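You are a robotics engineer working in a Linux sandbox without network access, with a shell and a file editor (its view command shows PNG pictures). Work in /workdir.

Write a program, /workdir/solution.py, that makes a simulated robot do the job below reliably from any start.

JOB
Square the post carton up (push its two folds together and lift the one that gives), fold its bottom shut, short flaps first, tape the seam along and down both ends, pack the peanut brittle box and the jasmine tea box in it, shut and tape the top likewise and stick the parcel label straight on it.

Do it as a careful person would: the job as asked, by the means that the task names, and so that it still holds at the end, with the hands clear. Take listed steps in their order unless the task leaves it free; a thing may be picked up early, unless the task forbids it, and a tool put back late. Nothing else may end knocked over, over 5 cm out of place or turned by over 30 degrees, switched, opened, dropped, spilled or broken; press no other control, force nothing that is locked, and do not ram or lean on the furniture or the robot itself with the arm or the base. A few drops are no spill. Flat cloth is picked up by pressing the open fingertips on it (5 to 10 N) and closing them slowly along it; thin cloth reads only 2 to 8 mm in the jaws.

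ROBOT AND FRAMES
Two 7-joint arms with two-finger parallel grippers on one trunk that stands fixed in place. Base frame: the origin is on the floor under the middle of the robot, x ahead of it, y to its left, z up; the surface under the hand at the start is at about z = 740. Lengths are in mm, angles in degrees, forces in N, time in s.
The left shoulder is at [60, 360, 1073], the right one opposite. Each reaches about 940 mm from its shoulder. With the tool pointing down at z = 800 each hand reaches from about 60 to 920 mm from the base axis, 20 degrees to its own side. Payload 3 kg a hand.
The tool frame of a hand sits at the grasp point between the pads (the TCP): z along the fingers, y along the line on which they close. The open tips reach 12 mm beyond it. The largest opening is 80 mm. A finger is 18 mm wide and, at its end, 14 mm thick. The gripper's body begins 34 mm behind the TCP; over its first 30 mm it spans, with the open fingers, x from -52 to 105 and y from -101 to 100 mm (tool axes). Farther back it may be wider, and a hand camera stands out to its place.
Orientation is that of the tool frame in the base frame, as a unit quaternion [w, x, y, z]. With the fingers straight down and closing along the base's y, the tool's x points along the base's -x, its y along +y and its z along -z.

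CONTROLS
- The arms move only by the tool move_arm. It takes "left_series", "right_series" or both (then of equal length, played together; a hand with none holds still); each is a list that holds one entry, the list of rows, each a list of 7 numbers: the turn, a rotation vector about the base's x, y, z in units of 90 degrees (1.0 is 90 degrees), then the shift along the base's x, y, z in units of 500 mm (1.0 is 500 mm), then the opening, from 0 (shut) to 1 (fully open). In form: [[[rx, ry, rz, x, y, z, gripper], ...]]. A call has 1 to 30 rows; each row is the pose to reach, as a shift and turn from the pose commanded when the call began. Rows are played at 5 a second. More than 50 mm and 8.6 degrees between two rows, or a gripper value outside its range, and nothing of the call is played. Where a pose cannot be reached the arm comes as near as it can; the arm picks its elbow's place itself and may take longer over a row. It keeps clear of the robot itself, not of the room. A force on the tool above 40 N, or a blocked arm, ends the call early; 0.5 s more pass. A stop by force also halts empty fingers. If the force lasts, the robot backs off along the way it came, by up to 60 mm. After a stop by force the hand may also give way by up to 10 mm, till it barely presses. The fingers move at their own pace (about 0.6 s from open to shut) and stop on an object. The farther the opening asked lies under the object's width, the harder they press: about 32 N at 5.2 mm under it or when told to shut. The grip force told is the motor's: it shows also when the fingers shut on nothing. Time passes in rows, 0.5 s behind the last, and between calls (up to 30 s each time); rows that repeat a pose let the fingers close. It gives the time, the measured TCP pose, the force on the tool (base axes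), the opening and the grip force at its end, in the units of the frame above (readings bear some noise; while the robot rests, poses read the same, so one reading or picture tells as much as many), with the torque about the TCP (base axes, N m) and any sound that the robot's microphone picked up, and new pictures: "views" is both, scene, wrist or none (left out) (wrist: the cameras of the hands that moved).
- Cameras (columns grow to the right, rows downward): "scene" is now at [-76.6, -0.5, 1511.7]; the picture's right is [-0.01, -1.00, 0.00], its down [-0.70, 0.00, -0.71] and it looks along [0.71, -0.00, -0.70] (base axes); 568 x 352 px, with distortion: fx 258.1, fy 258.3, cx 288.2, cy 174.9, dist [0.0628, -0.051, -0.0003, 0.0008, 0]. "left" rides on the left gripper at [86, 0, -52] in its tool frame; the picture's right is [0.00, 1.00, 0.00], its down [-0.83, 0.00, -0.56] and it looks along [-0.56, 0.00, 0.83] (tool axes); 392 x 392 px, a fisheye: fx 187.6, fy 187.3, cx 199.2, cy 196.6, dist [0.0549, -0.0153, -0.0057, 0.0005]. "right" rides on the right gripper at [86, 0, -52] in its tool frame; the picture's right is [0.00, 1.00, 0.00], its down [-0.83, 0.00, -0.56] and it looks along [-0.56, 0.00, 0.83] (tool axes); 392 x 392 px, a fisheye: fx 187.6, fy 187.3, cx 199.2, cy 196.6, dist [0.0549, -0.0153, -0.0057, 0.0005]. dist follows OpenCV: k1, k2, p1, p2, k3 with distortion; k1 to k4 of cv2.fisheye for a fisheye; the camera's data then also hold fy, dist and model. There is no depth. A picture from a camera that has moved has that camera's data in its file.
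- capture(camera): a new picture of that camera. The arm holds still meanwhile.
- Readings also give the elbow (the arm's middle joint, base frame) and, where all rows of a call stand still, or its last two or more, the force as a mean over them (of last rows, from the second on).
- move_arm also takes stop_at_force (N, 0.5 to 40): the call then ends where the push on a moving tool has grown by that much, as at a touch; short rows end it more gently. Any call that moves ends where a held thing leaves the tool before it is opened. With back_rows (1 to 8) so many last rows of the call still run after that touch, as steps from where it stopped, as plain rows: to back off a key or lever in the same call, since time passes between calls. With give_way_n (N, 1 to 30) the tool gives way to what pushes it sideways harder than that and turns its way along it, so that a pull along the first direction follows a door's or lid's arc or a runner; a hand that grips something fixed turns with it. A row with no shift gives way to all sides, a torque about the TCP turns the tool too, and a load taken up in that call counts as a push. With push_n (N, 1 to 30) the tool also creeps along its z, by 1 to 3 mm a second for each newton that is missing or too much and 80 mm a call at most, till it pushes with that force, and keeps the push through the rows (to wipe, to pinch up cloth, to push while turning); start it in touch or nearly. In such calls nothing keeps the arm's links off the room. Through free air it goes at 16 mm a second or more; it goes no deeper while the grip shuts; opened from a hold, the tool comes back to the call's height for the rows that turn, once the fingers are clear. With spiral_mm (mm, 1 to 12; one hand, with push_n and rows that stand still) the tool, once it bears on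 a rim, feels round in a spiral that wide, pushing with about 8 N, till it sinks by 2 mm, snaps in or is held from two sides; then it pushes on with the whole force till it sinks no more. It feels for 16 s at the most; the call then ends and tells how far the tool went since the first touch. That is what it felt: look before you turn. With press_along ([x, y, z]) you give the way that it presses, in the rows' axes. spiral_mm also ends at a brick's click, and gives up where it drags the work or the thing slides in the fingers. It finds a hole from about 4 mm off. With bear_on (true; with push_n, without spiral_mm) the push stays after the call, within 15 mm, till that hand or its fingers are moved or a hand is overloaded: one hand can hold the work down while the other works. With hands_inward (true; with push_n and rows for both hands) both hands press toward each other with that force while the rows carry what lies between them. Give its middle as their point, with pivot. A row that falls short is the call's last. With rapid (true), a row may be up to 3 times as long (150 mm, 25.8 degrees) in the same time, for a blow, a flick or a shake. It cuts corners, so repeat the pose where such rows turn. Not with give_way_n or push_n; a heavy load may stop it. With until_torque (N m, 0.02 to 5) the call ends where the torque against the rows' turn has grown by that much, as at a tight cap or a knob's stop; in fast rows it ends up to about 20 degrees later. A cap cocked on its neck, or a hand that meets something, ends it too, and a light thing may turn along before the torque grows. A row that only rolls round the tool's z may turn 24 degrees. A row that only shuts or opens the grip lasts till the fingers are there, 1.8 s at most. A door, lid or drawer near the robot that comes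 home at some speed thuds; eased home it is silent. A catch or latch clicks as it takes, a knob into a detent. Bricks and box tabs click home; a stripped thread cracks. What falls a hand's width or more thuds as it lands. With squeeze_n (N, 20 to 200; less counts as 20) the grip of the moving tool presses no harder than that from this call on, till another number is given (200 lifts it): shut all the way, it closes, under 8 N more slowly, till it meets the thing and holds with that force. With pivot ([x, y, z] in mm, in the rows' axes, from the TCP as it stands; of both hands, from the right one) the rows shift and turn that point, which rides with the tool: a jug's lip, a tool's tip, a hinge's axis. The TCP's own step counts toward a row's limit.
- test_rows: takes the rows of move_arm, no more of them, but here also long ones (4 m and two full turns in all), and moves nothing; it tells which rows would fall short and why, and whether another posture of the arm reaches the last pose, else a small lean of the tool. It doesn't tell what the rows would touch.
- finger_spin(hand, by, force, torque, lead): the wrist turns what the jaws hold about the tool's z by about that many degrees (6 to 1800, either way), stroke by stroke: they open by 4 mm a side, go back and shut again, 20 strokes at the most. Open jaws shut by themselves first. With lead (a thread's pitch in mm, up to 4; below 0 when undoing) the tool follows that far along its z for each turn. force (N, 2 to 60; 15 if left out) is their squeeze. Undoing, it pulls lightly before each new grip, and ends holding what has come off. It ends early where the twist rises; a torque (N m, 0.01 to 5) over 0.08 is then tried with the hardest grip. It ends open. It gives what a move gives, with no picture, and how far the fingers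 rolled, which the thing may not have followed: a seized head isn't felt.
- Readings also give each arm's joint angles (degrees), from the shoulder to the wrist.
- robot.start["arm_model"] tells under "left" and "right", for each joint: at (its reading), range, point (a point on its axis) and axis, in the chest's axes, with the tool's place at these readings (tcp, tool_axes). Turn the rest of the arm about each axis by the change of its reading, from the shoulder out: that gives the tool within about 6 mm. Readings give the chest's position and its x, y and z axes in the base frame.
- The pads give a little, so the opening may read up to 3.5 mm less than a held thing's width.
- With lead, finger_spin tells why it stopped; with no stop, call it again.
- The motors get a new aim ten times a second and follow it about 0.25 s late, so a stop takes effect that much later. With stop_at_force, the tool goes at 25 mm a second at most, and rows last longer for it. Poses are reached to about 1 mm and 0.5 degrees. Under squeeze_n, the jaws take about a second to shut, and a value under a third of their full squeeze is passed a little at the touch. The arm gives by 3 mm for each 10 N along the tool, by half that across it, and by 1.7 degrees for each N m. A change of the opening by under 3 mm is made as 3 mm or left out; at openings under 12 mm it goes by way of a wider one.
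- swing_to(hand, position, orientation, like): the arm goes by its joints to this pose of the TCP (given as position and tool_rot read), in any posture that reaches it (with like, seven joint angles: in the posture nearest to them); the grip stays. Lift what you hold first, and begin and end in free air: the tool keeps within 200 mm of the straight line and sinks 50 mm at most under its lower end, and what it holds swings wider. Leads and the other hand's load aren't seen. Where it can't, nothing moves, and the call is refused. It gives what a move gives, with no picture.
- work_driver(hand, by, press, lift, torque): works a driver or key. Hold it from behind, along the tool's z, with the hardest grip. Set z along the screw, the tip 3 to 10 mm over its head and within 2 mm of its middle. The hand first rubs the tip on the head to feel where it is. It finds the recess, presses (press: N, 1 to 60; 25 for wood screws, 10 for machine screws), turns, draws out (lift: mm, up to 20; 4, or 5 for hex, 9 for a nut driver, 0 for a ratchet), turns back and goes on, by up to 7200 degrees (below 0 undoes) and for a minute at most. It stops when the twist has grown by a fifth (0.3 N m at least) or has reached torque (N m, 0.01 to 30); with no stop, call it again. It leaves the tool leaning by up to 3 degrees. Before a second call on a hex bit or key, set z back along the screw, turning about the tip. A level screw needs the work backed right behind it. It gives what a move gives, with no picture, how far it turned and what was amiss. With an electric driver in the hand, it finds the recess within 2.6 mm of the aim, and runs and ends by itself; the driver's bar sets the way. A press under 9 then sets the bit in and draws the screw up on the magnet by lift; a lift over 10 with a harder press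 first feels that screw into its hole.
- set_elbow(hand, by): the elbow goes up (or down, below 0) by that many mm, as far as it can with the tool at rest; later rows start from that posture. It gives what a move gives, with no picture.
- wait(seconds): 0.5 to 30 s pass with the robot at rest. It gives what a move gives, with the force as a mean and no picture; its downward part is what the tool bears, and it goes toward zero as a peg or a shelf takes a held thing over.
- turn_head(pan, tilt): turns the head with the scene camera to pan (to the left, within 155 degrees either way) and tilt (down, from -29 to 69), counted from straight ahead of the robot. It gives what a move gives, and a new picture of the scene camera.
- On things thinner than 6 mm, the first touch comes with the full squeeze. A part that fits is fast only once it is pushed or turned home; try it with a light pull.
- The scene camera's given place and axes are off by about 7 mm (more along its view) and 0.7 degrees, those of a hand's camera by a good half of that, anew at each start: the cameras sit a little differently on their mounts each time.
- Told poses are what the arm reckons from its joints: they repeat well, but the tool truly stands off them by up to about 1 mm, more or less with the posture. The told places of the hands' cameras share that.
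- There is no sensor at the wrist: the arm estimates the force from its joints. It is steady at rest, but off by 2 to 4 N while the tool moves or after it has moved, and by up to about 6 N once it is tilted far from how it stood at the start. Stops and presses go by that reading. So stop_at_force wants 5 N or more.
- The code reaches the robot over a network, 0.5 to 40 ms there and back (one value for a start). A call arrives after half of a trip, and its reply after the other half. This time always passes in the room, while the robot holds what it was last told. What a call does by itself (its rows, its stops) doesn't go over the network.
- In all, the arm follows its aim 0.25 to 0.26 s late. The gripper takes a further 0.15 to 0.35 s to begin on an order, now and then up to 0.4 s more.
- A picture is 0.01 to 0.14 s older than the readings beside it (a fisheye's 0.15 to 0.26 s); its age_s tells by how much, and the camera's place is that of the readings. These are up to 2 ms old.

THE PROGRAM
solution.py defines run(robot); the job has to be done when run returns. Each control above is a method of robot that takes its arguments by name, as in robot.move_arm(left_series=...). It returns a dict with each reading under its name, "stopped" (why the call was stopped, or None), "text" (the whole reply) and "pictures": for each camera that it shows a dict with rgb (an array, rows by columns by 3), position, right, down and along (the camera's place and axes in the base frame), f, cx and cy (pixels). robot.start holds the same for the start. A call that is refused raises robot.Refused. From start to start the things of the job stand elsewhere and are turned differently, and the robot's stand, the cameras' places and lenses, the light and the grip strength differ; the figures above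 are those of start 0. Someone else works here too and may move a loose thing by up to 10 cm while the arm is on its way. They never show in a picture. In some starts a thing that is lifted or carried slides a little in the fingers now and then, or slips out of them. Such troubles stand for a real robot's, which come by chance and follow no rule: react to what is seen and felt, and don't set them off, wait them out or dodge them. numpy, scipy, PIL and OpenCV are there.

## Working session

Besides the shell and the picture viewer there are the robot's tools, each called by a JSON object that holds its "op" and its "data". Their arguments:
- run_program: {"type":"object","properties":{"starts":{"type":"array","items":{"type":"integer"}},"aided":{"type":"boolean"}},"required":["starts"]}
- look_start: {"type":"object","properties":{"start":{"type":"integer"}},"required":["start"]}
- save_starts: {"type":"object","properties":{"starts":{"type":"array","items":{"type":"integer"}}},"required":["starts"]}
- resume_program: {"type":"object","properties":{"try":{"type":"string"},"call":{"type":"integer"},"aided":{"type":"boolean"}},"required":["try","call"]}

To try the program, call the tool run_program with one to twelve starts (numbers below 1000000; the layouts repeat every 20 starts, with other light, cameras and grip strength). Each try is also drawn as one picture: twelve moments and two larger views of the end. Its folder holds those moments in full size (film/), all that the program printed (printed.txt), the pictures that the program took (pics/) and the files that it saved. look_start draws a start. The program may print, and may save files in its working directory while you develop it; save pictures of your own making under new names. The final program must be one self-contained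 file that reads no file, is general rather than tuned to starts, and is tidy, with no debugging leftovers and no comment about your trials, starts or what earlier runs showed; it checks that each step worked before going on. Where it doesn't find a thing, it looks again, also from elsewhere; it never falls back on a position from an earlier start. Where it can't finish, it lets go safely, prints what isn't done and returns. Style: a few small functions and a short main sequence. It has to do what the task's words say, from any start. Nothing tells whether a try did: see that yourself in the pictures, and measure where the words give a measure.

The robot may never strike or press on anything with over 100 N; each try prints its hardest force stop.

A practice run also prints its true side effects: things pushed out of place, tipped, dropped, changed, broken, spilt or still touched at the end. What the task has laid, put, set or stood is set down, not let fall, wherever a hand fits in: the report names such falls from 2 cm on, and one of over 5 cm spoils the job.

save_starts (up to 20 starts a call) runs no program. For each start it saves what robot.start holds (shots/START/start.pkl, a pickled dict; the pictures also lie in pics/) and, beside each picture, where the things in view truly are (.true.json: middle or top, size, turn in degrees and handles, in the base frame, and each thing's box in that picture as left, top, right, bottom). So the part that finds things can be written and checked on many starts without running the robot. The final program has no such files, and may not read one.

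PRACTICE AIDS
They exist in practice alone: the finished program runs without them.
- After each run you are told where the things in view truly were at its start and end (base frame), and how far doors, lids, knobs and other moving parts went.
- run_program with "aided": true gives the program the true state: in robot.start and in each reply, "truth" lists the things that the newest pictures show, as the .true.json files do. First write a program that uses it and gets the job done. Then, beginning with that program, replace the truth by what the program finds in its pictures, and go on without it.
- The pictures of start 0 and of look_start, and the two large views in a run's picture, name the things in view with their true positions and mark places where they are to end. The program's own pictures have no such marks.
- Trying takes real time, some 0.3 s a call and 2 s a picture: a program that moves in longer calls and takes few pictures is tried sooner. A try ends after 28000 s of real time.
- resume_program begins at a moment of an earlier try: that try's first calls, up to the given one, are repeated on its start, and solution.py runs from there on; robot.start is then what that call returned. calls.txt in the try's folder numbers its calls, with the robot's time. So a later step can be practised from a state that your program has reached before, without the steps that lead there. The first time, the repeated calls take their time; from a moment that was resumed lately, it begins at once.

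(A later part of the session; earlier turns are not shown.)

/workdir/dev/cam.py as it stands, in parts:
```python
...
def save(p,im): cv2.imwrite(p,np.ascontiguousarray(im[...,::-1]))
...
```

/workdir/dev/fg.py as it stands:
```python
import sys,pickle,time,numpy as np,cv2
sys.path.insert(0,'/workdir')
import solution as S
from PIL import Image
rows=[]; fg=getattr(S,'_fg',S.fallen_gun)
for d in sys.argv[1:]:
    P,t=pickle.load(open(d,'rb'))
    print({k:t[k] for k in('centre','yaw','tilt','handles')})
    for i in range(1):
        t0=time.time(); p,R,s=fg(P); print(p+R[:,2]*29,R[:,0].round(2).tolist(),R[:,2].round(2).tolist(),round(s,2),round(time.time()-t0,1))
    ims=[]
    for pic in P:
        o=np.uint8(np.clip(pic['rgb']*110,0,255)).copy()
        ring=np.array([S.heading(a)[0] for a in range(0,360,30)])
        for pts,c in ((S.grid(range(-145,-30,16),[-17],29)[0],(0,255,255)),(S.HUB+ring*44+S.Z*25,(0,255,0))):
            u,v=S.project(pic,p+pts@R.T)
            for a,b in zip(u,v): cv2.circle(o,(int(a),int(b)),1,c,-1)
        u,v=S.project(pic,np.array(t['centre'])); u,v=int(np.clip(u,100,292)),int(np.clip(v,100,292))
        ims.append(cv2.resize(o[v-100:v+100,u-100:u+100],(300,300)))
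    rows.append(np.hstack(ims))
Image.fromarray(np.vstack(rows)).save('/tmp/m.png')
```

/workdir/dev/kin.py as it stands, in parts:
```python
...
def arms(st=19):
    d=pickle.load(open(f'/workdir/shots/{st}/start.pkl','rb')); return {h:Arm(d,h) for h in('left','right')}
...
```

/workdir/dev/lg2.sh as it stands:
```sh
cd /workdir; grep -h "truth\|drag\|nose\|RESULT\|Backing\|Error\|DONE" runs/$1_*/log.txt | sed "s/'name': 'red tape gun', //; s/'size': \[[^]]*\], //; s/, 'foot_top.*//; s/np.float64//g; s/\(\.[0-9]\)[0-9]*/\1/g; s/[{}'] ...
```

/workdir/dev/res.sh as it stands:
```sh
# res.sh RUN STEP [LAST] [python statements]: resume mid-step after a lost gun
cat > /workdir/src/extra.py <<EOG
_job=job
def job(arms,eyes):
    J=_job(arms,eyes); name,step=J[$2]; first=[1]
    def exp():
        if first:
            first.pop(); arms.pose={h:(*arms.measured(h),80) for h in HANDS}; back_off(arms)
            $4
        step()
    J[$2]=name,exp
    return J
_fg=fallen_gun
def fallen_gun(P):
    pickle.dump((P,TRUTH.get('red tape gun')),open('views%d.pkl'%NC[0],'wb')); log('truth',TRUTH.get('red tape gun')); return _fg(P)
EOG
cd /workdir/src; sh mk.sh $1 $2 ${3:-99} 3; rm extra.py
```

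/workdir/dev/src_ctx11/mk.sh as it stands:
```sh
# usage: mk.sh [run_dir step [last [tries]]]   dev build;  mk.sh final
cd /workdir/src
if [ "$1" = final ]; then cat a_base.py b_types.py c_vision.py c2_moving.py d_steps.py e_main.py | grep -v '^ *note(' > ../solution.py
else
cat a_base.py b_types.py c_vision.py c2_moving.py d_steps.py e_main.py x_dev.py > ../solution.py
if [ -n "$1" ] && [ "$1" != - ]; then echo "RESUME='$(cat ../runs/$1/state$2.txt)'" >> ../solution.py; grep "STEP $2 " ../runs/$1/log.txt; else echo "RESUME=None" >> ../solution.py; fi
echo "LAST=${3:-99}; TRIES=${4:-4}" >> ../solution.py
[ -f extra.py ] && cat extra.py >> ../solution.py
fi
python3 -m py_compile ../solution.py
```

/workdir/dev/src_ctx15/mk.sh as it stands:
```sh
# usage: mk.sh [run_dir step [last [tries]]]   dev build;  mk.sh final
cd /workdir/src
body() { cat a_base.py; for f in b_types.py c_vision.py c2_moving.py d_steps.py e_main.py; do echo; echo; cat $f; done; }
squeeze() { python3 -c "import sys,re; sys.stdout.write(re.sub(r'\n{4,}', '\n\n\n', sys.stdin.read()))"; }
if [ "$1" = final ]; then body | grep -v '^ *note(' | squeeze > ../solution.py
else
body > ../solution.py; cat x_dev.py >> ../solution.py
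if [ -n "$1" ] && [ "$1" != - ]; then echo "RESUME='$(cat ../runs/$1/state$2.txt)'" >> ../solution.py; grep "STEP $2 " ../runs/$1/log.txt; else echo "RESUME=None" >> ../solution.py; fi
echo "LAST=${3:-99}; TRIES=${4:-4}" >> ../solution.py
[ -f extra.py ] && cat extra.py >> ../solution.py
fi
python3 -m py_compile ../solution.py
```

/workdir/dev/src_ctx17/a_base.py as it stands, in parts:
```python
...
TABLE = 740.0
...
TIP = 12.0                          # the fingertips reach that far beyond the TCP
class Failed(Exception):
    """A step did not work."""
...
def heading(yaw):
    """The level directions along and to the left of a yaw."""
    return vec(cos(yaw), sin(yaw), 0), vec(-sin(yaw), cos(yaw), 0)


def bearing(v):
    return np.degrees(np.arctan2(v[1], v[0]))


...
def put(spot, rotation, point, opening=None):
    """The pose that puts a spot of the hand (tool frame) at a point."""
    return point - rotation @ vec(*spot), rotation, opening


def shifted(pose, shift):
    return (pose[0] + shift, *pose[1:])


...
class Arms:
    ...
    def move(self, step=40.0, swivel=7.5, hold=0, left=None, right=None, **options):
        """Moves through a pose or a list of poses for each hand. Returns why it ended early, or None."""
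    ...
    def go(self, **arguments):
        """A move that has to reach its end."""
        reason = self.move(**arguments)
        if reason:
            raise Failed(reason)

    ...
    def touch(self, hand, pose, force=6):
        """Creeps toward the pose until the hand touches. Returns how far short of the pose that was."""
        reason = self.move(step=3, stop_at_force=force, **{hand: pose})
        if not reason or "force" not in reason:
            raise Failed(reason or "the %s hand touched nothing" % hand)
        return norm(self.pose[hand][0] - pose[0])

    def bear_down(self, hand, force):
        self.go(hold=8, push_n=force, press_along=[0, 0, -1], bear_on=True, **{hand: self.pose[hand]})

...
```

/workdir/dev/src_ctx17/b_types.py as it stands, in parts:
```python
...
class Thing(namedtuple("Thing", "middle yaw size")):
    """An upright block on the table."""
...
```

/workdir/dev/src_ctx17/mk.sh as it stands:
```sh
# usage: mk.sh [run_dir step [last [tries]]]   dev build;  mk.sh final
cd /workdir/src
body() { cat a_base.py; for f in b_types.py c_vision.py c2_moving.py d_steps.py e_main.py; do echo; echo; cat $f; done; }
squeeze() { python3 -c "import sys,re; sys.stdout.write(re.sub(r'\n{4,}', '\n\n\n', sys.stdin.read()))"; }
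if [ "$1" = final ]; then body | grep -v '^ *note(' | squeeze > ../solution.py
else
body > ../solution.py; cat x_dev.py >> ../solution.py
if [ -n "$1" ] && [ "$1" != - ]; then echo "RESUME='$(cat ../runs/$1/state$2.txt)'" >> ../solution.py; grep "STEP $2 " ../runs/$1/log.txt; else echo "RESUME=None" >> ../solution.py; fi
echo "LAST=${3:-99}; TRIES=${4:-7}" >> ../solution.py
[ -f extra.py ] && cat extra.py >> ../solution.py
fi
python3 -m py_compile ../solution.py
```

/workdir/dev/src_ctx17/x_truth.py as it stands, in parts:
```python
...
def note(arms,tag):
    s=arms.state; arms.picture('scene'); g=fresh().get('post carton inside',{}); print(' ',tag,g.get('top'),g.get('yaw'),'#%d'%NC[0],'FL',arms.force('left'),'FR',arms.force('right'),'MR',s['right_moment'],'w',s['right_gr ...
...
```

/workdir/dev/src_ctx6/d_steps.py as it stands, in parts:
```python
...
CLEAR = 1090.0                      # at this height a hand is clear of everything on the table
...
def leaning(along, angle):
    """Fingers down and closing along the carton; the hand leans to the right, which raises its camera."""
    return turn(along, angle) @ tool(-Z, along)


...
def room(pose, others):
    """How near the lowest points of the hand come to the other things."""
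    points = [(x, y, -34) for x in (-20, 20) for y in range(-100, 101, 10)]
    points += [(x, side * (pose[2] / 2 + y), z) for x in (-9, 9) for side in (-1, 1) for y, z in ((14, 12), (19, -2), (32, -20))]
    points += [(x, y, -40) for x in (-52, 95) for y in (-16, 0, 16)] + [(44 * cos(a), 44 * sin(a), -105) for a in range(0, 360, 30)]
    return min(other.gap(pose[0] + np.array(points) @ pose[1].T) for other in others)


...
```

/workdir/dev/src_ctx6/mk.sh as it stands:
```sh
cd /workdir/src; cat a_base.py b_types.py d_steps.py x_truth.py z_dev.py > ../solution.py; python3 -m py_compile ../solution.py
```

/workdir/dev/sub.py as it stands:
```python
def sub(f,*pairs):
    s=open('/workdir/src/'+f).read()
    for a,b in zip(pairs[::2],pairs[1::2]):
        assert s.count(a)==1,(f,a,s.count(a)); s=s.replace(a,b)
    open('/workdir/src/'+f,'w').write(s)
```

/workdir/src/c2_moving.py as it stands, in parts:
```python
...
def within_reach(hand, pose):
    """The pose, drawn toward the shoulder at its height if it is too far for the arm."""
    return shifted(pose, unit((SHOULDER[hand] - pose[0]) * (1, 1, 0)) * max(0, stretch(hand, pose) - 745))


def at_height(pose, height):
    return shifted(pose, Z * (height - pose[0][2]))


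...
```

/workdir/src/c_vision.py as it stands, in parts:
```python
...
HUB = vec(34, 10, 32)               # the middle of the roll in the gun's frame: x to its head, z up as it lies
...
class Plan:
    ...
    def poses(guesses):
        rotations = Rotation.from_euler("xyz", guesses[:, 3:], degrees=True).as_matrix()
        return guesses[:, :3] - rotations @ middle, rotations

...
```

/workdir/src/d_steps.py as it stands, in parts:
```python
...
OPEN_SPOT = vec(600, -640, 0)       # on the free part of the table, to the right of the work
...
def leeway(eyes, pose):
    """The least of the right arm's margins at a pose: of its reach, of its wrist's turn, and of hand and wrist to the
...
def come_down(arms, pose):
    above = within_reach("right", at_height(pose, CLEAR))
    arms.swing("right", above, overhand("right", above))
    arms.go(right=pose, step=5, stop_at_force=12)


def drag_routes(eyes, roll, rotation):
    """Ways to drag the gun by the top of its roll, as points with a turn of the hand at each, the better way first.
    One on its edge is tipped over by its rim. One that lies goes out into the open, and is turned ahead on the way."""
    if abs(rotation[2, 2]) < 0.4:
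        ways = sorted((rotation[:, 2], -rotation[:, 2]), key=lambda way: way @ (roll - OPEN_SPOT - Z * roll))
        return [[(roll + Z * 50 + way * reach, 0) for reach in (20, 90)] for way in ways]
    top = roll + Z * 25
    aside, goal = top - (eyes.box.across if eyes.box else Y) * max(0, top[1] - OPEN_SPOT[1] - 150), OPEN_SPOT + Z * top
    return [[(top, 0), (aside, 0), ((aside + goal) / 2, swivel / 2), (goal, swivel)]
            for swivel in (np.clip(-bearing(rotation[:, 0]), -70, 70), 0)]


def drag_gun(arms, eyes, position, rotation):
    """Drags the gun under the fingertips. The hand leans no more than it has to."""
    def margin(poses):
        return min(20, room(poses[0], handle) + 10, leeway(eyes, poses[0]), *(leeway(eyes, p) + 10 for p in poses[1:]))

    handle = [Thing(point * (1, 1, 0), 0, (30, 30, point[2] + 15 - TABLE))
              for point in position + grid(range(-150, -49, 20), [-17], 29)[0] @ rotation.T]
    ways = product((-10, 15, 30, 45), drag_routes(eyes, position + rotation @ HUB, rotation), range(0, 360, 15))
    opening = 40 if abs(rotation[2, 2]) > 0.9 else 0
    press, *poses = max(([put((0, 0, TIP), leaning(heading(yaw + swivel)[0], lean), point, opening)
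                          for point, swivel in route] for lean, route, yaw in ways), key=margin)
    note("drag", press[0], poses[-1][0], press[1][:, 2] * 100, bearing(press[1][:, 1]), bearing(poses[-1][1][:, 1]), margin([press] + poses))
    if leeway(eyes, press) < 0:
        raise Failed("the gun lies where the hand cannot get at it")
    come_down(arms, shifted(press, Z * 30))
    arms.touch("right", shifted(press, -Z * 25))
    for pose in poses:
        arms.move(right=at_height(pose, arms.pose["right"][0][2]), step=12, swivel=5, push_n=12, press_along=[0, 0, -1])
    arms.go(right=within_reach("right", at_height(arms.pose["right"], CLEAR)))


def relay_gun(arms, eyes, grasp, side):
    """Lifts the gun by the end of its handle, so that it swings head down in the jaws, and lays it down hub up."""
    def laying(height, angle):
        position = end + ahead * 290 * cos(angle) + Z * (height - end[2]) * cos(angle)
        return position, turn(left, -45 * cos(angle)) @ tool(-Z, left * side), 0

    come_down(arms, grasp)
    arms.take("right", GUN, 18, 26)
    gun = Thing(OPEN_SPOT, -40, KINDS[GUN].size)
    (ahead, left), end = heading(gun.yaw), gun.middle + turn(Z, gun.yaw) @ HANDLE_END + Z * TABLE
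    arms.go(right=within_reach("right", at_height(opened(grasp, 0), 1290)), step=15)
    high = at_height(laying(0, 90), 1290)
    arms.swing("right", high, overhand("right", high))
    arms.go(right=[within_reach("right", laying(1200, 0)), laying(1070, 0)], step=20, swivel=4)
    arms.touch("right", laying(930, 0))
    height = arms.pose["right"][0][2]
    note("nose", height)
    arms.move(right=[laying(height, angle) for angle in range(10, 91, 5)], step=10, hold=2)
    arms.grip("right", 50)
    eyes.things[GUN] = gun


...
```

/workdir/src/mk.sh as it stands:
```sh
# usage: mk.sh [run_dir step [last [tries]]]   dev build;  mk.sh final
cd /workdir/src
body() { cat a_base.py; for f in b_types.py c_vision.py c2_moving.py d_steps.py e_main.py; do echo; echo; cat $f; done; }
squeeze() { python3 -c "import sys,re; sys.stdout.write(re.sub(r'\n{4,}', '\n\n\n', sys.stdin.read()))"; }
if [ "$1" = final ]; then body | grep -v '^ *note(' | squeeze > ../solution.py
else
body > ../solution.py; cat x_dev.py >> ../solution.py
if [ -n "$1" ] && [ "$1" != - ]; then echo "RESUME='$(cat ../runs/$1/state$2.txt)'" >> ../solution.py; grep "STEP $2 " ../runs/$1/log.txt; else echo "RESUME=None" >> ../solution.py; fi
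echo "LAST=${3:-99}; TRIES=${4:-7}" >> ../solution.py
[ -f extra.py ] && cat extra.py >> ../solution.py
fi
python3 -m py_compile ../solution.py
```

{"op": "resume_program", "data": {"try": "147_start266", "call": 115, "aided": true}}

```text
start 266: the program ran to its end; ended at 1562 s after 685 calls; force stops 0; side effects: none; picture: runs/154_start266/film.png
truly, at the start (base frame, mm): post carton middle [653.0, -251.0, 742.0], turned -78.0 degrees; peanut brittle box middle [489.0, -53.0, 758.0], turned -86.0 degrees; post carton inside top [609.0, -260.0, 818.0], turned -78.0 degrees; jasmine tea box middle [535.0, 158.0, 760.0], turned -99.0 degrees; parcel label middle [639.0, 20.0, 815.0], turned -89.0 degrees; post carton front bottom flap middle [566.0, -269.0, 742.0], turned to 0.0 degrees (shut 90.0, open 0.0); post carton left bottom flap middle [563.0, -234.0, 748.0], turned to 0.0 degrees (shut 90.0, open 0.0); post carton back bottom flap middle [597.0, -416.0, 751.0], turned to 0.0 degrees (shut 90.0, open 0.0); label feeder middle [665.0, 21.0, 777.0], turned -89.0 degrees; post carton left wall middle [646.0, -217.0, 748.0], turned to 2.0 degrees (shut 90.0, open 0.0); post carton back wall middle [684.0, -398.0, 751.0], turned to 178.0 degrees (shut 90.0, open 0.0); post carton left top flap middle [729.0, -199.0, 748.0], turned to 0.0 degrees (shut 90.0, open 0.0); post carton front top flap middle [740.0, -233.0, 742.0], turned to 0.0 degrees (shut 90.0, open 0.0); post carton back top flap middle [771.0, -380.0, 751.0], turned to 0.0 degrees (shut 90.0, open 0.0); red tape gun middle [701.0, -674.0, 769.0], turned 29.0 degrees
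truly, at the end (base frame, mm): post carton middle [600.0, -316.0, 866.0], turned -8.0 degrees; peanut brittle box middle [651.0, 174.0, 758.0], turned -85.0 degrees; post carton inside top [611.0, -240.0, 911.0], turned -8.0 degrees; jasmine tea box middle [535.0, 158.0, 760.0], turned -99.0 degrees; parcel label middle [639.0, 20.0, 815.0], turned -89.0 degrees; post carton front bottom flap middle [605.0, -286.0, 940.0], turned to 52.7 degrees (shut 90.0, open 0.0); post carton left bottom flap middle [540.0, -230.0, 915.0], turned to 88.0 degrees (shut 90.0, open 0.0); post carton left wall middle [502.0, -224.0, 866.0], turned to 88.8 degrees (shut 90.0, open 0.0)
truly, parts that move: post carton front bottom flap turns from 90 (shut) to 0 (open) degrees: 0 at the start, -1.5 to 90.3 on the way, 52.7 at the end; post carton left bottom flap turns from 90 (shut) to 0 (open) degrees: 0 at the start, 0 to 121.3 on the way, 88 at the end; post carton back bottom flap turns from 90 (shut) to 0 (open) degrees: 0 at the start, -0.3 to 90.3 on the way, 52.8 at the end; post carton left wall turns from 90 (shut) to 0 (open) degrees: 2 at the start, 2 to 89.9 on the way, 88.8 at the end; post carton back wall turns from 90 (shut) to 0 (open) degrees: 178 at the start, 90.1 to 178 on the way, 91.2 at the end; post carton left top flap turns from 90 (shut) to 0 (open) degrees: 0 at the start, 0 to 0 on the way, 0 at the end; post carton front top flap turns from 90 (shut) to 0 (open) degrees: 0 at the start, -1.5 to 7.4 on the way, 1.5 at the end; post carton back top flap turns from 90 (shut) to 0 (open) degrees: 0 at the start, -1.1 to 3.9 on the way, 0.3 at the end
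#769 Backing off: the gun lies where the hand cannot get at it
#798 Backing off: the gun lies where the hand cannot get at it
#800 DONE 1562.3
```

```bash
cd /workdir; sh dev/lg2.sh 154;  grep "stopped\|short" runs/154*/joints.txt | grep -v "tool change" | sed 's/ L .* R / /' | cut -c1-200
```

```text
#218 truth centre: [873, -366, 767], yaw: 109, tilt: 176
#227 drag [ 870.6 -327.1  801.1] [ 598.9 -637.1  801.1] [ 25.9  -0.  -96.6] -90 -160 10.3
#254 truth centre: [581, -671, 767], yaw: 60, tilt: 176
#273 nose 1011.1
#293 RESULT 0 16 True 99
#339 truth centre: [669, -501, 789], yaw: -178, tilt: 90
#347 drag [ 635.  -519.4  865.5] [ 636.1 -589.4  864.6] [  0.  -17.4 -98.5] 0 0 20
#372 truth centre: [648, -600, 767], yaw: 175, tilt: 176
#391 nose 1013.8
#410 RESULT 1 11 True 95
#454 truth centre: [840, -310, 799], yaw: -149, tilt: 90
#463 drag [ 817.3 -339.4  876.3] [ 851.5 -399.7  886.1] [  8.7 -15.  -98.5] 29.9 29.9 20
#488 truth centre: [834, -345, 767], yaw: -117, tilt: 176
#497 drag [ 812.7 -372.2  811.7] [ 598.  -639.3  811.7] [  0.  -17.4 -98.5] 0 70 20
#524 truth centre: [580, -607, 767], yaw: -51, tilt: 176
#543 nose 1010.3
#563 RESULT 2 13 True 131
#607 truth centre: [749, -338, 769], yaw: -152, tilt: 0
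#616 drag [ 721.8 -360.6  807. ] [ 602.  -640.5  807. ] [-16.8   4.5 -98.5] -105 -105 15.7
#643 truth centre: [629, -614, 769], yaw: -150, tilt: 0
#662 nose 1009
#682 RESULT 3 13 True 97
#726 truth centre: [872, -254, 789], yaw: -117, tilt: 90
#735 drag [ 864.7 -284.5  880.2] [ 926.1 -311.1  900.9] [ 50.   -0.  -86.6] -90 -90 20
#760 truth centre: [902, -287, 767], yaw: -97, tilt: 176
#769 drag [ 887.2 -318.4  809.7] [ 597.6 -642.   809.7] [ 22.4 -12.9 -96.6] -120 -50 -0.5
#769 Backing off: the gun lies where the hand cannot get at it
#789 truth centre: [902, -287, 767], yaw: -97, tilt: 176
#798 drag [ 887.7 -318.2  811.7] [ 597.6 -642.   811.7] [ 22.4 -12.9 -96.6] -120 -50 -1
#798 Backing off: the gun lies where the hand cannot get at it
#800 RESULT 4 13 False 96
#800 DONE 1562.3
431 move_arm [-33, 25, 11, 97, 72, 107, 45] [655, -381, 1134] F[-1, 1, -2] w0.0 stopped in row 30 (right hand): the held thing left the tool 
```

```bash
cd /workdir/dev; cat > /tmp/e1.py <<'E'
from sub import sub
sub('d_steps.py','if leeway(eyes, press) < 0:','if leeway(eyes, press) < -15:')
E
PYTHONPATH=. python3 /tmp/e1.py; cd ..; grep "see card" runs/154*/log.txt | tail -2 | cut -c1-150; sh dev/res.sh 147_start266 5 5 "eyes.box=Carton(vec(600,-240,0),0,BOTTOM_UP,90,(45,45,90,90))"; sed -i 's/TRIES=3/TRIES=2/' solution.py
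```

```text
#687   see card fish [ 589.8 -238.6    1.7   89.8   49.5   52.1   92.2   94.6] 0.94 [[591.0, -240.0, 2.0], 53, 53, 88, 88]
#695   see card fish [ 591.4 -238.4    1.5   89.6   90.    90.    90.    89.9] 1.00 [[591.0, -239.0, 1.0], 90, 90, 90, 90]
#115 STEP 5 shut and tape the bottom
```

{"op": "resume_program", "data": {"try": "154_start266", "call": 769, "aided": true}}

```text
start 266: the program ran to its end; ended at 2213 s after 414 calls; force stops 8, the hardest at 43 N; side effects: none; picture: runs/155_start266/film.png
truly, at the start (base frame, mm): post carton middle [653.0, -251.0, 742.0], turned -78.0 degrees; peanut brittle box middle [489.0, -53.0, 758.0], turned -86.0 degrees; post carton inside top [609.0, -260.0, 818.0], turned -78.0 degrees; jasmine tea box middle [535.0, 158.0, 760.0], turned -99.0 degrees; parcel label middle [639.0, 20.0, 815.0], turned -89.0 degrees; post carton front bottom flap middle [566.0, -269.0, 742.0], turned to 0.0 degrees (shut 90.0, open 0.0); post carton left bottom flap middle [563.0, -234.0, 748.0], turned to 0.0 degrees (shut 90.0, open 0.0); post carton back bottom flap middle [597.0, -416.0, 751.0], turned to 0.0 degrees (shut 90.0, open 0.0); label feeder middle [665.0, 21.0, 777.0], turned -89.0 degrees; post carton left wall middle [646.0, -217.0, 748.0], turned to 2.0 degrees (shut 90.0, open 0.0); post carton back wall middle [684.0, -398.0, 751.0], turned to 178.0 degrees (shut 90.0, open 0.0); post carton left top flap middle [729.0, -199.0, 748.0], turned to 0.0 degrees (shut 90.0, open 0.0); post carton front top flap middle [740.0, -233.0, 742.0], turned to 0.0 degrees (shut 90.0, open 0.0); post carton back top flap middle [771.0, -380.0, 751.0], turned to 0.0 degrees (shut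 90.0, open 0.0); red tape gun middle [701.0, -674.0, 769.0], turned 29.0 degrees
truly, at the end (base frame, mm): post carton middle [484.0, -349.0, 866.0], turned -22.0 degrees; peanut brittle box middle [651.0, 174.0, 758.0], turned -85.0 degrees; post carton inside top [513.0, -277.0, 911.0], turned -22.0 degrees; jasmine tea box middle [535.0, 158.0, 760.0], turned -99.0 degrees; parcel label middle [639.0, 20.0, 815.0], turned -89.0 degrees; post carton front bottom flap middle [496.0, -321.0, 940.0], turned to 52.4 degrees (shut 90.0, open 0.0); red tape gun middle [519.0, -461.0, 789.0], turned 151.0 degrees; post carton left bottom flap middle [446.0, -251.0, 915.0], turned to 87.8 degrees (shut 90.0, open 0.0); post carton right bottom flap middle [583.0, -305.0, 915.0], turned to 87.9 degrees (shut 90.0, open 0.0); post carton back bottom flap middle [533.0, -235.0, 940.0], turned to 52.6 degrees (shut 90.0, open 0.0); post carton left wall middle [410.0, -236.0, 866.0], turned to 89.0 degrees (shut 90.0, open 0.0); post carton front top flap middle [484.0, -349.0, 778.0], turned to -1.0 degrees (shut 90.0, open 0.0); post carton right wall middle [618.0, -319.0, 866.0], turned to 89.0 degrees (shut 90.0, open 0.0)
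truly, parts that move: post carton front bottom flap turns from 90 (shut) to 0 (open) degrees: 0 at the start, -1.5 to 90.3 on the way, 52.4 at the end; post carton left bottom flap turns from 90 (shut) to 0 (open) degrees: 0 at the start, 0 to 121.3 on the way, 87.8 at the end; post carton back bottom flap turns from 90 (shut) to 0 (open) degrees: 0 at the start, -0.3 to 90.4 on the way, 52.6 at the end; post carton left wall turns from 90 (shut) to 0 (open) degrees: 2 at the start, 2 to 91.6 on the way, 89 at the end; post carton back wall turns from 90 (shut) to 0 (open) degrees: 178 at the start, 88.4 to 178 on the way, 91 at the end; post carton left top flap turns from 90 (shut) to 0 (open) degrees: 0 at the start, 0 to 0 on the way, 0 at the end; post carton front top flap turns from 90 (shut) to 0 (open) degrees: 0 at the start, -1.3 to 6.2 on the way, -1 at the end; post carton back top flap turns from 90 (shut) to 0 (open) degrees: 0 at the start, -2.6 to 2.7 on the way, 1.7 at the end
#321 Backing off: the gun does not come to lie flat
#527 Backing off: the gun does not come to lie flat
#529 NOT DONE shut and tape the bottom
```

```bash
cd /workdir; sh dev/lg2.sh 155;  grep "stopped\|short" runs/155*/joints.txt | grep -v "tool change" | sed 's/ L .* R / /' | cut -c1-200
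```

```text
#135 truth centre: [515, -473, 789], yaw: 131, tilt: 90
#144 drag [ 475.3 -457.9  860.5] [ 422.6 -503.7  866. ] [  0.  -17.4 -98.5] 0 0 20
#169 truth centre: [515, -473, 789], yaw: 131, tilt: 90
#178 drag [ 476.  -457.2  863.9] [ 423.3 -502.8  869.9] [  0.  -17.4 -98.5] 0 0 20
#203 truth centre: [515, -473, 789], yaw: 131, tilt: 90
#212 drag [ 475.6 -456.5  864.9] [ 422.8 -502.2  870.2] [  0.  -17.4 -98.5] 0 0 20
#237 truth centre: [515, -473, 789], yaw: 131, tilt: 90
#246 drag [ 476.5 -457.5  864.8] [ 423.8 -503.1  871.8] [  0.  -17.4 -98.5] 0 0 20
#271 truth centre: [515, -473, 789], yaw: 131, tilt: 90
#280 drag [ 476.1 -458.   862.2] [ 423.4 -503.8  868.2] [  0.  -17.4 -98.5] 0 0 20
#305 truth centre: [515, -473, 789], yaw: 131, tilt: 90
#314 drag [ 476.9 -457.4  864.4] [ 424.3 -503.   871.8] [  0.  -17.4 -98.5] 0 0 20
#321 Backing off: the gun does not come to lie flat
#341 truth centre: [515, -473, 789], yaw: 131, tilt: 90
#350 drag [ 475.7 -456.4  864.6] [ 423.1 -502.1  871.5] [  0.  -17.4 -98.5] 0 0 20
#375 truth centre: [515, -473, 789], yaw: 131, tilt: 90
#384 drag [ 474.  -456.7  863.5] [ 421.5 -502.7  869.2] [  0.  -17.4 -98.5] 0 0 20
#409 truth centre: [515, -474, 789], yaw: 131, tilt: 90
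#418 drag [ 476.4 -458.2  862.9] [ 423.8 -503.9  869.1] [  0.  -17.4 -98.5] 0 0 20
#443 truth centre: [517, -472, 789], yaw: 135, tilt: 90
#452 drag [ 475.4 -457.3  862.6] [ 426.2 -506.9  866.8] [  0.  -17.4 -98.5] 0 0 20
#477 truth centre: [520, -467, 789], yaw: 144, tilt: 90
#486 drag [ 475.2 -457.5  859.3] [ 433.5 -513.7  859.2] [  0.  -17.4 -98.5] 0 0 20
#511 truth centre: [520, -465, 789], yaw: 147, tilt: 90
#520 drag [ 475.9 -458.7  860.8] [ 437.3 -517.   860.3] [  0.  -17.4 -98.5] 0 0 20
#527 Backing off: the gun does not come to lie flat
#529 NOT DONE shut and tape the bottom
```

```bash
cd /workdir; grep "^14[4-9] \|^15[0-2] \|^45[3-9] " runs/155*/joints.txt | sed 's/ L .* R / /' | cut -c1-200; grep fallen runs/155*/log.txt | head -2; python3 dev/fg.py runs/155_start266/views144.pkl; python3 - <<'E'
from PIL import Image
i=Image.open('/tmp/m.png'); o=Image.new('RGB',(1200,600)); o.paste(i.crop((0,0,1200,300)),(0,0)); o.paste(i.crop((1200,0,2400,300)),(0,300)); o.save('/tmp/m.png')
E
```

```text
145 move_arm [-25, 22, -4, 79, 19, 88, 57] [649, -623, 1120] F[0, 0, -2] w0.0  
146 swing_to [-13, -23, 3, 140, -9, 60, 84] [474, -458, 1090] F[-1, 0, 0] w0.0  
147 move_arm [-15, -8, 4, 150, -15, 37, 90] [475, -457, 940] F[0, 0, 1] w0.0  
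148 move_arm [-16, -1, 4, 151, -20, 29, 95] [475, -457, 890] F[0, -1, 2] w0.0  
149 move_arm [-16, 0, 4, 151, -19, 28, 95] [476, -457, 887] F[0, 0, 3] w0.0 stopped in row 3 (right hand): the force on the tool changed 
150 move_arm [-21, -2, 0, 159, -26, 22, 92] [421, -503, 869] F[0, 0, 1] w0.0  
151 move_arm [-17, -30, 0, 147, -11, 61, 78] [422, -503, 1089] F[0, -1, 1] w0.0  
152 move_arm [-17, -30, 0, 146, -11, 61, 78] [422, -503, 1089] F[0, 0, 1] w49.6  
453 move_arm [-23, 21, -6, 81, 19, 87, 57] [647, -617, 1119] F[0, 0, -2] w0.0  
454 swing_to [-12, -22, 2, 140, -10, 61, 84] [475, -457, 1089] F[0, 0, 0] w0.0  
455 move_arm [-14, -9, 3, 151, -15, 37, 91] [475, -457, 941] F[0, 0, 1] w0.0  
456 move_arm [-15, -1, 3, 151, -20, 29, 95] [475, -457, 892] F[0, 0, 1] w0.0  
457 move_arm [-15, 0, 3, 152, -20, 27, 95] [475, -457, 883] F[0, -1, 0] w0.0 stopped in row 6 (right hand): the force on the tool changed 
458 move_arm [-20, -1, -2, 158, -26, 21, 92] [426, -507, 864] F[0, 0, 1] w0.0  
459 move_arm [-16, -29, -1, 146, -12, 61, 78] [426, -506, 1089] F[0, -1, 0] w0.0  
#144 fallen [ 537.1 -452.8  789.8] [-57.3  70.9  41.1] [-75.3 -65.4   7.8] 1.151852735877037
#178 fallen [ 537.7 -452.2  792. ] [-56.2  70.6  43. ] [-75.4 -65.2   8.6] 1.1389506667852403
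{'centre': [515.0, -473.0, 789.0], 'yaw': 131.0, 'tilt': 90, 'handles': [[576.0, -544.0, 772.0]]}
[ 515.4 -471.7  792. ] [-0.57, 0.71, 0.41] [-0.75, -0.66, 0.08] 1.15 2.1
```

View /tmp/m.png

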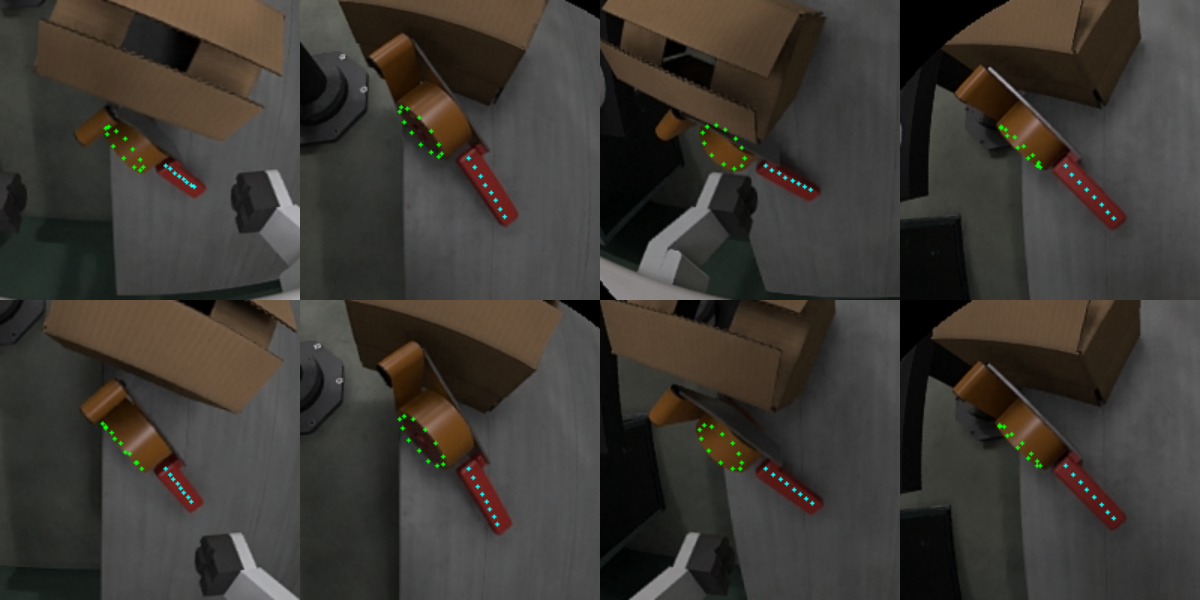

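```bash
cd /workdir/dev; cat > /tmp/e2.py <<'E'
s=open('../src/d_steps.py').read()
a=s.index('def drag_routes('); b=s.index('def relay_gun(')
s=s[:a]+'''def drag_routes(eyes, roll, rotation):
    """Ways to drag the gun by the top of its roll, as points with a turn of the hand at each, the best first. One on
    its edge is tipped over by its rim. One that lies goes out into the open, and is turned ahead on the way."""
    on_edge = abs(rotation[2, 2]) < 0.4
    top = roll + Z * (50 if on_edge else 25)
    aside, goal = top - (eyes.box.across if eyes.box else Y) * max(0, top[1] - OPEN_SPOT[1] - 150), OPEN_SPOT + Z * top
    for way in sorted((rotation[:, 2], -rotation[:, 2]), key=(top - goal).dot):
        end = top + way * 90
        if on_edge and end[0] > np.polyval(eyes.front, end[1]) + 40:
            yield (top + way * 20, 0), (end, 0)
    for swivel in np.clip(-bearing(rotation[:, 0]), -70, 70), 0:
        yield (top, 0), (aside, 0), ((aside + goal) / 2, swivel / 2), (goal, swivel)


def drag_gun(arms, eyes, position, rotation):
    """Drags the gun under the fingertips. The hand leans no more than it has to."""
    def margin(poses):
        return min(10, room(poses[0], parts) + 10, leeway(eyes, poses[0]), *(leeway(eyes, p) + 10 for p in poses[1:]))

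    spine = [*((x, -17, 29) for x in range(-150, -49, 20)), *product((110, 145), [-50], (10, 48))]
    parts = [Thing(point * (1, 1, 0), 0, (30, 30, point[2] + 15 - TABLE)) for point in position + spine @ rotation.T]
    ways = product(drag_routes(eyes, position + rotation @ HUB, rotation), (-10, 15, 30, 45), range(0, 360, 15))
    opening = 40 if abs(rotation[2, 2]) > 0.9 else 0
    press, *poses = max(([put((0, 0, TIP), leaning(heading(yaw + swivel)[0], lean), point, opening)
                          for point, swivel in route] for route, lean, yaw in ways), key=margin)
    note("drag", press[0], poses[-1][0], press[1][:, 2] * 100, bearing(press[1][:, 1]), bearing(poses[-1][1][:, 1]), margin([press] + poses))
    if leeway(eyes, press) < -15:
        raise Failed("the gun lies where the hand cannot get at it")
    come_down(arms, shifted(press, Z * 30))
    arms.touch("right", shifted(press, -Z * 25))
    arms.bear_down("right", 12)
    for pose in poses:
        arms.move(right=at_height(pose, arms.pose["right"][0][2]), step=12, swivel=5, push_n=12, press_along=[0, 0, -1])
    arms.go(right=within_reach("right", at_height(arms.pose["right"], CLEAR)))


'''+s[b:]
open('../src/d_steps.py','w').write(s)
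E
python3 /tmp/e2.py; cd ..; sh dev/drops.sh 147_start266 5 11 7
```

```text
#115 STEP 5 shut and tape the bottom
```

{"op": "resume_program", "data": {"try": "147_start266", "call": 115, "aided": true}}

```text
start 266: the program ran to its end; ended at 1072 s after 458 calls; force stops 1, the hardest at 40 N; side effects: none; picture: runs/156_start266/film.png
truly, at the start (base frame, mm): post carton middle [653.0, -251.0, 742.0], turned -78.0 degrees; peanut brittle box middle [489.0, -53.0, 758.0], turned -86.0 degrees; post carton inside top [609.0, -260.0, 818.0], turned -78.0 degrees; jasmine tea box middle [535.0, 158.0, 760.0], turned -99.0 degrees; parcel label middle [639.0, 20.0, 815.0], turned -89.0 degrees; post carton front bottom flap middle [566.0, -269.0, 742.0], turned to 0.0 degrees (shut 90.0, open 0.0); post carton left bottom flap middle [563.0, -234.0, 748.0], turned to 0.0 degrees (shut 90.0, open 0.0); post carton back bottom flap middle [597.0, -416.0, 751.0], turned to 0.0 degrees (shut 90.0, open 0.0); label feeder middle [665.0, 21.0, 777.0], turned -89.0 degrees; post carton left wall middle [646.0, -217.0, 748.0], turned to 2.0 degrees (shut 90.0, open 0.0); post carton back wall middle [684.0, -398.0, 751.0], turned to 178.0 degrees (shut 90.0, open 0.0); post carton left top flap middle [729.0, -199.0, 748.0], turned to 0.0 degrees (shut 90.0, open 0.0); post carton front top flap middle [740.0, -233.0, 742.0], turned to 0.0 degrees (shut 90.0, open 0.0); post carton back top flap middle [771.0, -380.0, 751.0], turned to 0.0 degrees (shut 90.0, open 0.0); red tape gun middle [701.0, -674.0, 769.0], turned 29.0 degrees
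truly, at the end (base frame, mm): post carton middle [600.0, -315.0, 866.0], turned 2.0 degrees; peanut brittle box middle [651.0, 174.0, 758.0], turned -85.0 degrees; post carton inside top [597.0, -238.0, 911.0], turned 2.0 degrees; jasmine tea box middle [535.0, 158.0, 760.0], turned -99.0 degrees; parcel label middle [639.0, 20.0, 815.0], turned -89.0 degrees; post carton front bottom flap middle [599.0, -284.0, 940.0], turned to 52.5 degrees (shut 90.0, open 0.0); post carton left bottom flap middle [523.0, -241.0, 915.0], turned to 87.2 degrees (shut 90.0, open 0.0); post carton left wall middle [485.0, -242.0, 866.0], turned to 89.9 degrees (shut 90.0, open 0.0)
truly, parts that move: post carton front bottom flap turns from 90 (shut) to 0 (open) degrees: 0 at the start, -1.5 to 90.3 on the way, 52.5 at the end; post carton left bottom flap turns from 90 (shut) to 0 (open) degrees: 0 at the start, 0 to 120.6 on the way, 87.2 at the end; post carton back bottom flap turns from 90 (shut) to 0 (open) degrees: 0 at the start, -0.2 to 90.3 on the way, 52.5 at the end; post carton left wall turns from 90 (shut) to 0 (open) degrees: 2 at the start, 2 to 89.9 on the way, 89.9 at the end; post carton back wall turns from 90 (shut) to 0 (open) degrees: 178 at the start, 90.1 to 178 on the way, 90.1 at the end; post carton left top flap turns from 90 (shut) to 0 (open) degrees: 0 at the start, 0 to 0 on the way, 0 at the end; post carton front top flap turns from 90 (shut) to 0 (open) degrees: 0 at the start, -0.1 to 2 on the way, 1.1 at the end; post carton back top flap turns from 90 (shut) to 0 (open) degrees: 0 at the start, -0.5 to 2.5 on the way, 0.7 at the end
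#542 Backing off: the gun lies where the hand cannot get at it
#571 Backing off: the gun lies where the hand cannot get at it
#573 DONE 1072.4
```

```bash
cd /workdir; sh dev/lg2.sh 156;  grep "stopped\|short" runs/156*/joints.txt | grep -v "tool change" | sed 's/ L .* R / /' | cut -c1-200; sh dev/drops.sh 147_start269 13 5 6
```

```text
#217 truth centre: [665, -479, 789], yaw: -168, tilt: 90
#225 drag [ 635.4 -506.   865.7] [ 648.5 -574.8  864.2] [-15.    8.7 -98.5] -120 -120 10
#251 truth centre: [689, -556, 767], yaw: -160, tilt: 176
#259 drag [ 653.9 -560.2  808.2] [ 598.  -639.3  808.2] [  0.  -17.4 -98.5] 0 70 10
#287 truth centre: [607, -604, 769], yaw: -89, tilt: 180
#306 nose 1017.2
#325 RESULT 0 11 True 132
#371 truth centre: [654, -509, 789], yaw: 179, tilt: 90
#379 drag [ 619.7 -528.2  867.3] [ 617.1 -598.2  867.1] [-12.3  12.3 -98.5] -135 -135 10
#405 truth centre: [654, -550, 767], yaw: -173, tilt: 176
#424 nose 1020
#443 RESULT 1 11 True 96
#488 RESULT 2 16 True 23
#533 truth centre: [935, -195, 826], yaw: -170, tilt: 56
#542 drag [ 921.6 -204.5  818.1] [ 601.  -645.9  818.1] [ 43.3  25.  -86.6] -59.9 9.9 -21.3
#542 Backing off: the gun lies where the hand cannot get at it
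#562 truth centre: [935, -195, 826], yaw: -170, tilt: 56
#571 drag [ 920.2 -198.2  819.8] [ 595.4 -643.9  819.8] [ 43.3 -25.  -86.6] -120 -50 -20
#571 Backing off: the gun lies where the hand cannot get at it
#573 RESULT 3 15 False 62
#573 DONE 1072.4
264 move_arm [-9, 34, -8, 111, -9, 31, 81] [653, -560, 811] F[0, 0, 2] w39.7 stopped in row 12 (right hand): the force on the tool passed 
464 move_arm [-28, 51, -1, 73, 7, 80, -39] [640, -664, 833] F[0, 0, -1] w0.0 stopped in row 7 (right hand): the held thing left the tool; 
#366 STEP 13 shut and tape the top
```

```bash
cd /workdir/src; ls; cat mk.sh; wc -l *.py; cat /tmp/unused.py
```

```text
a_base.py
b_types.py
c2_moving.py
c_vision.py
d_steps.py
e_main.py
mk.sh
x_dev.py
x_truth.py
z_dev.py
z_whole.py
# usage: mk.sh [run_dir step [last [tries]]]   dev build;  mk.sh final
cd /workdir/src
body() { cat a_base.py; for f in b_types.py c_vision.py c2_moving.py d_steps.py e_main.py; do echo; echo; cat $f; done; }
squeeze() { python3 -c "import sys,re; sys.stdout.write(re.sub(r'\n{4,}', '\n\n\n', sys.stdin.read()))"; }
if [ "$1" = final ]; then body | grep -v '^ *note(' | squeeze > ../solution.py
else
body > ../solution.py; cat x_dev.py >> ../solution.py
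if [ -n "$1" ] && [ "$1" != - ]; then echo "RESUME='$(cat ../runs/$1/state$2.txt)'" >> ../solution.py; grep "STEP $2 " ../runs/$1/log.txt; else echo "RESUME=None" >> ../solution.py; fi
echo "LAST=${3:-99}; TRIES=${4:-7}" >> ../solution.py
[ -f extra.py ] && cat extra.py >> ../solution.py
fi
python3 -m py_compile ../solution.py
  268 a_base.py
   35 b_types.py
  340 c2_moving.py
  296 c_vision.py
  760 d_steps.py
   49 e_main.py
   60 x_dev.py
   61 x_truth.py
   36 z_dev.py
   20 z_whole.py
 1925 total
import ast,collections,builtins
t=ast.parse(open('/workdir/solution.py').read())
loads=collections.Counter(); defs=set()
for n in ast.walk(t):
    if isinstance(n,ast.Name):
        if isinstance(n.ctx,ast.Load): loads[n.id]+=1
        else: defs.add(n.id)
    elif isinstance(n,ast.Attribute): loads[n.attr]+=isinstance(n.ctx,ast.Load)
    elif isinstance(n,(ast.FunctionDef,ast.ClassDef)): defs.add(n.name)
    elif isinstance(n,ast.arg): defs.add(n.arg)
    elif isinstance(n,ast.alias): defs.add(n.asname or n.name)
    elif isinstance(n,ast.ExceptHandler) and n.name: defs.add(n.name)
print('unused',[d for d in defs if not loads[d]])
print('undefined',{n.id for n in ast.walk(t) if isinstance(n,ast.Name) and n.id not in defs and not hasattr(builtins,n.id)})
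for f in ast.walk(t):
    if isinstance(f,ast.FunctionDef):
        st={n.id for n in ast.walk(f) if isinstance(n,ast.Name) and isinstance(n.ctx,ast.Store)}|{a.arg for a in f.args.args}
        ld={n.id for n in ast.walk(f) if isinstance(n,ast.Name) and isinstance(n.ctx,ast.Load)}
        if st-ld-{'_'}: print(f.name,st-ld-{'_'})
```

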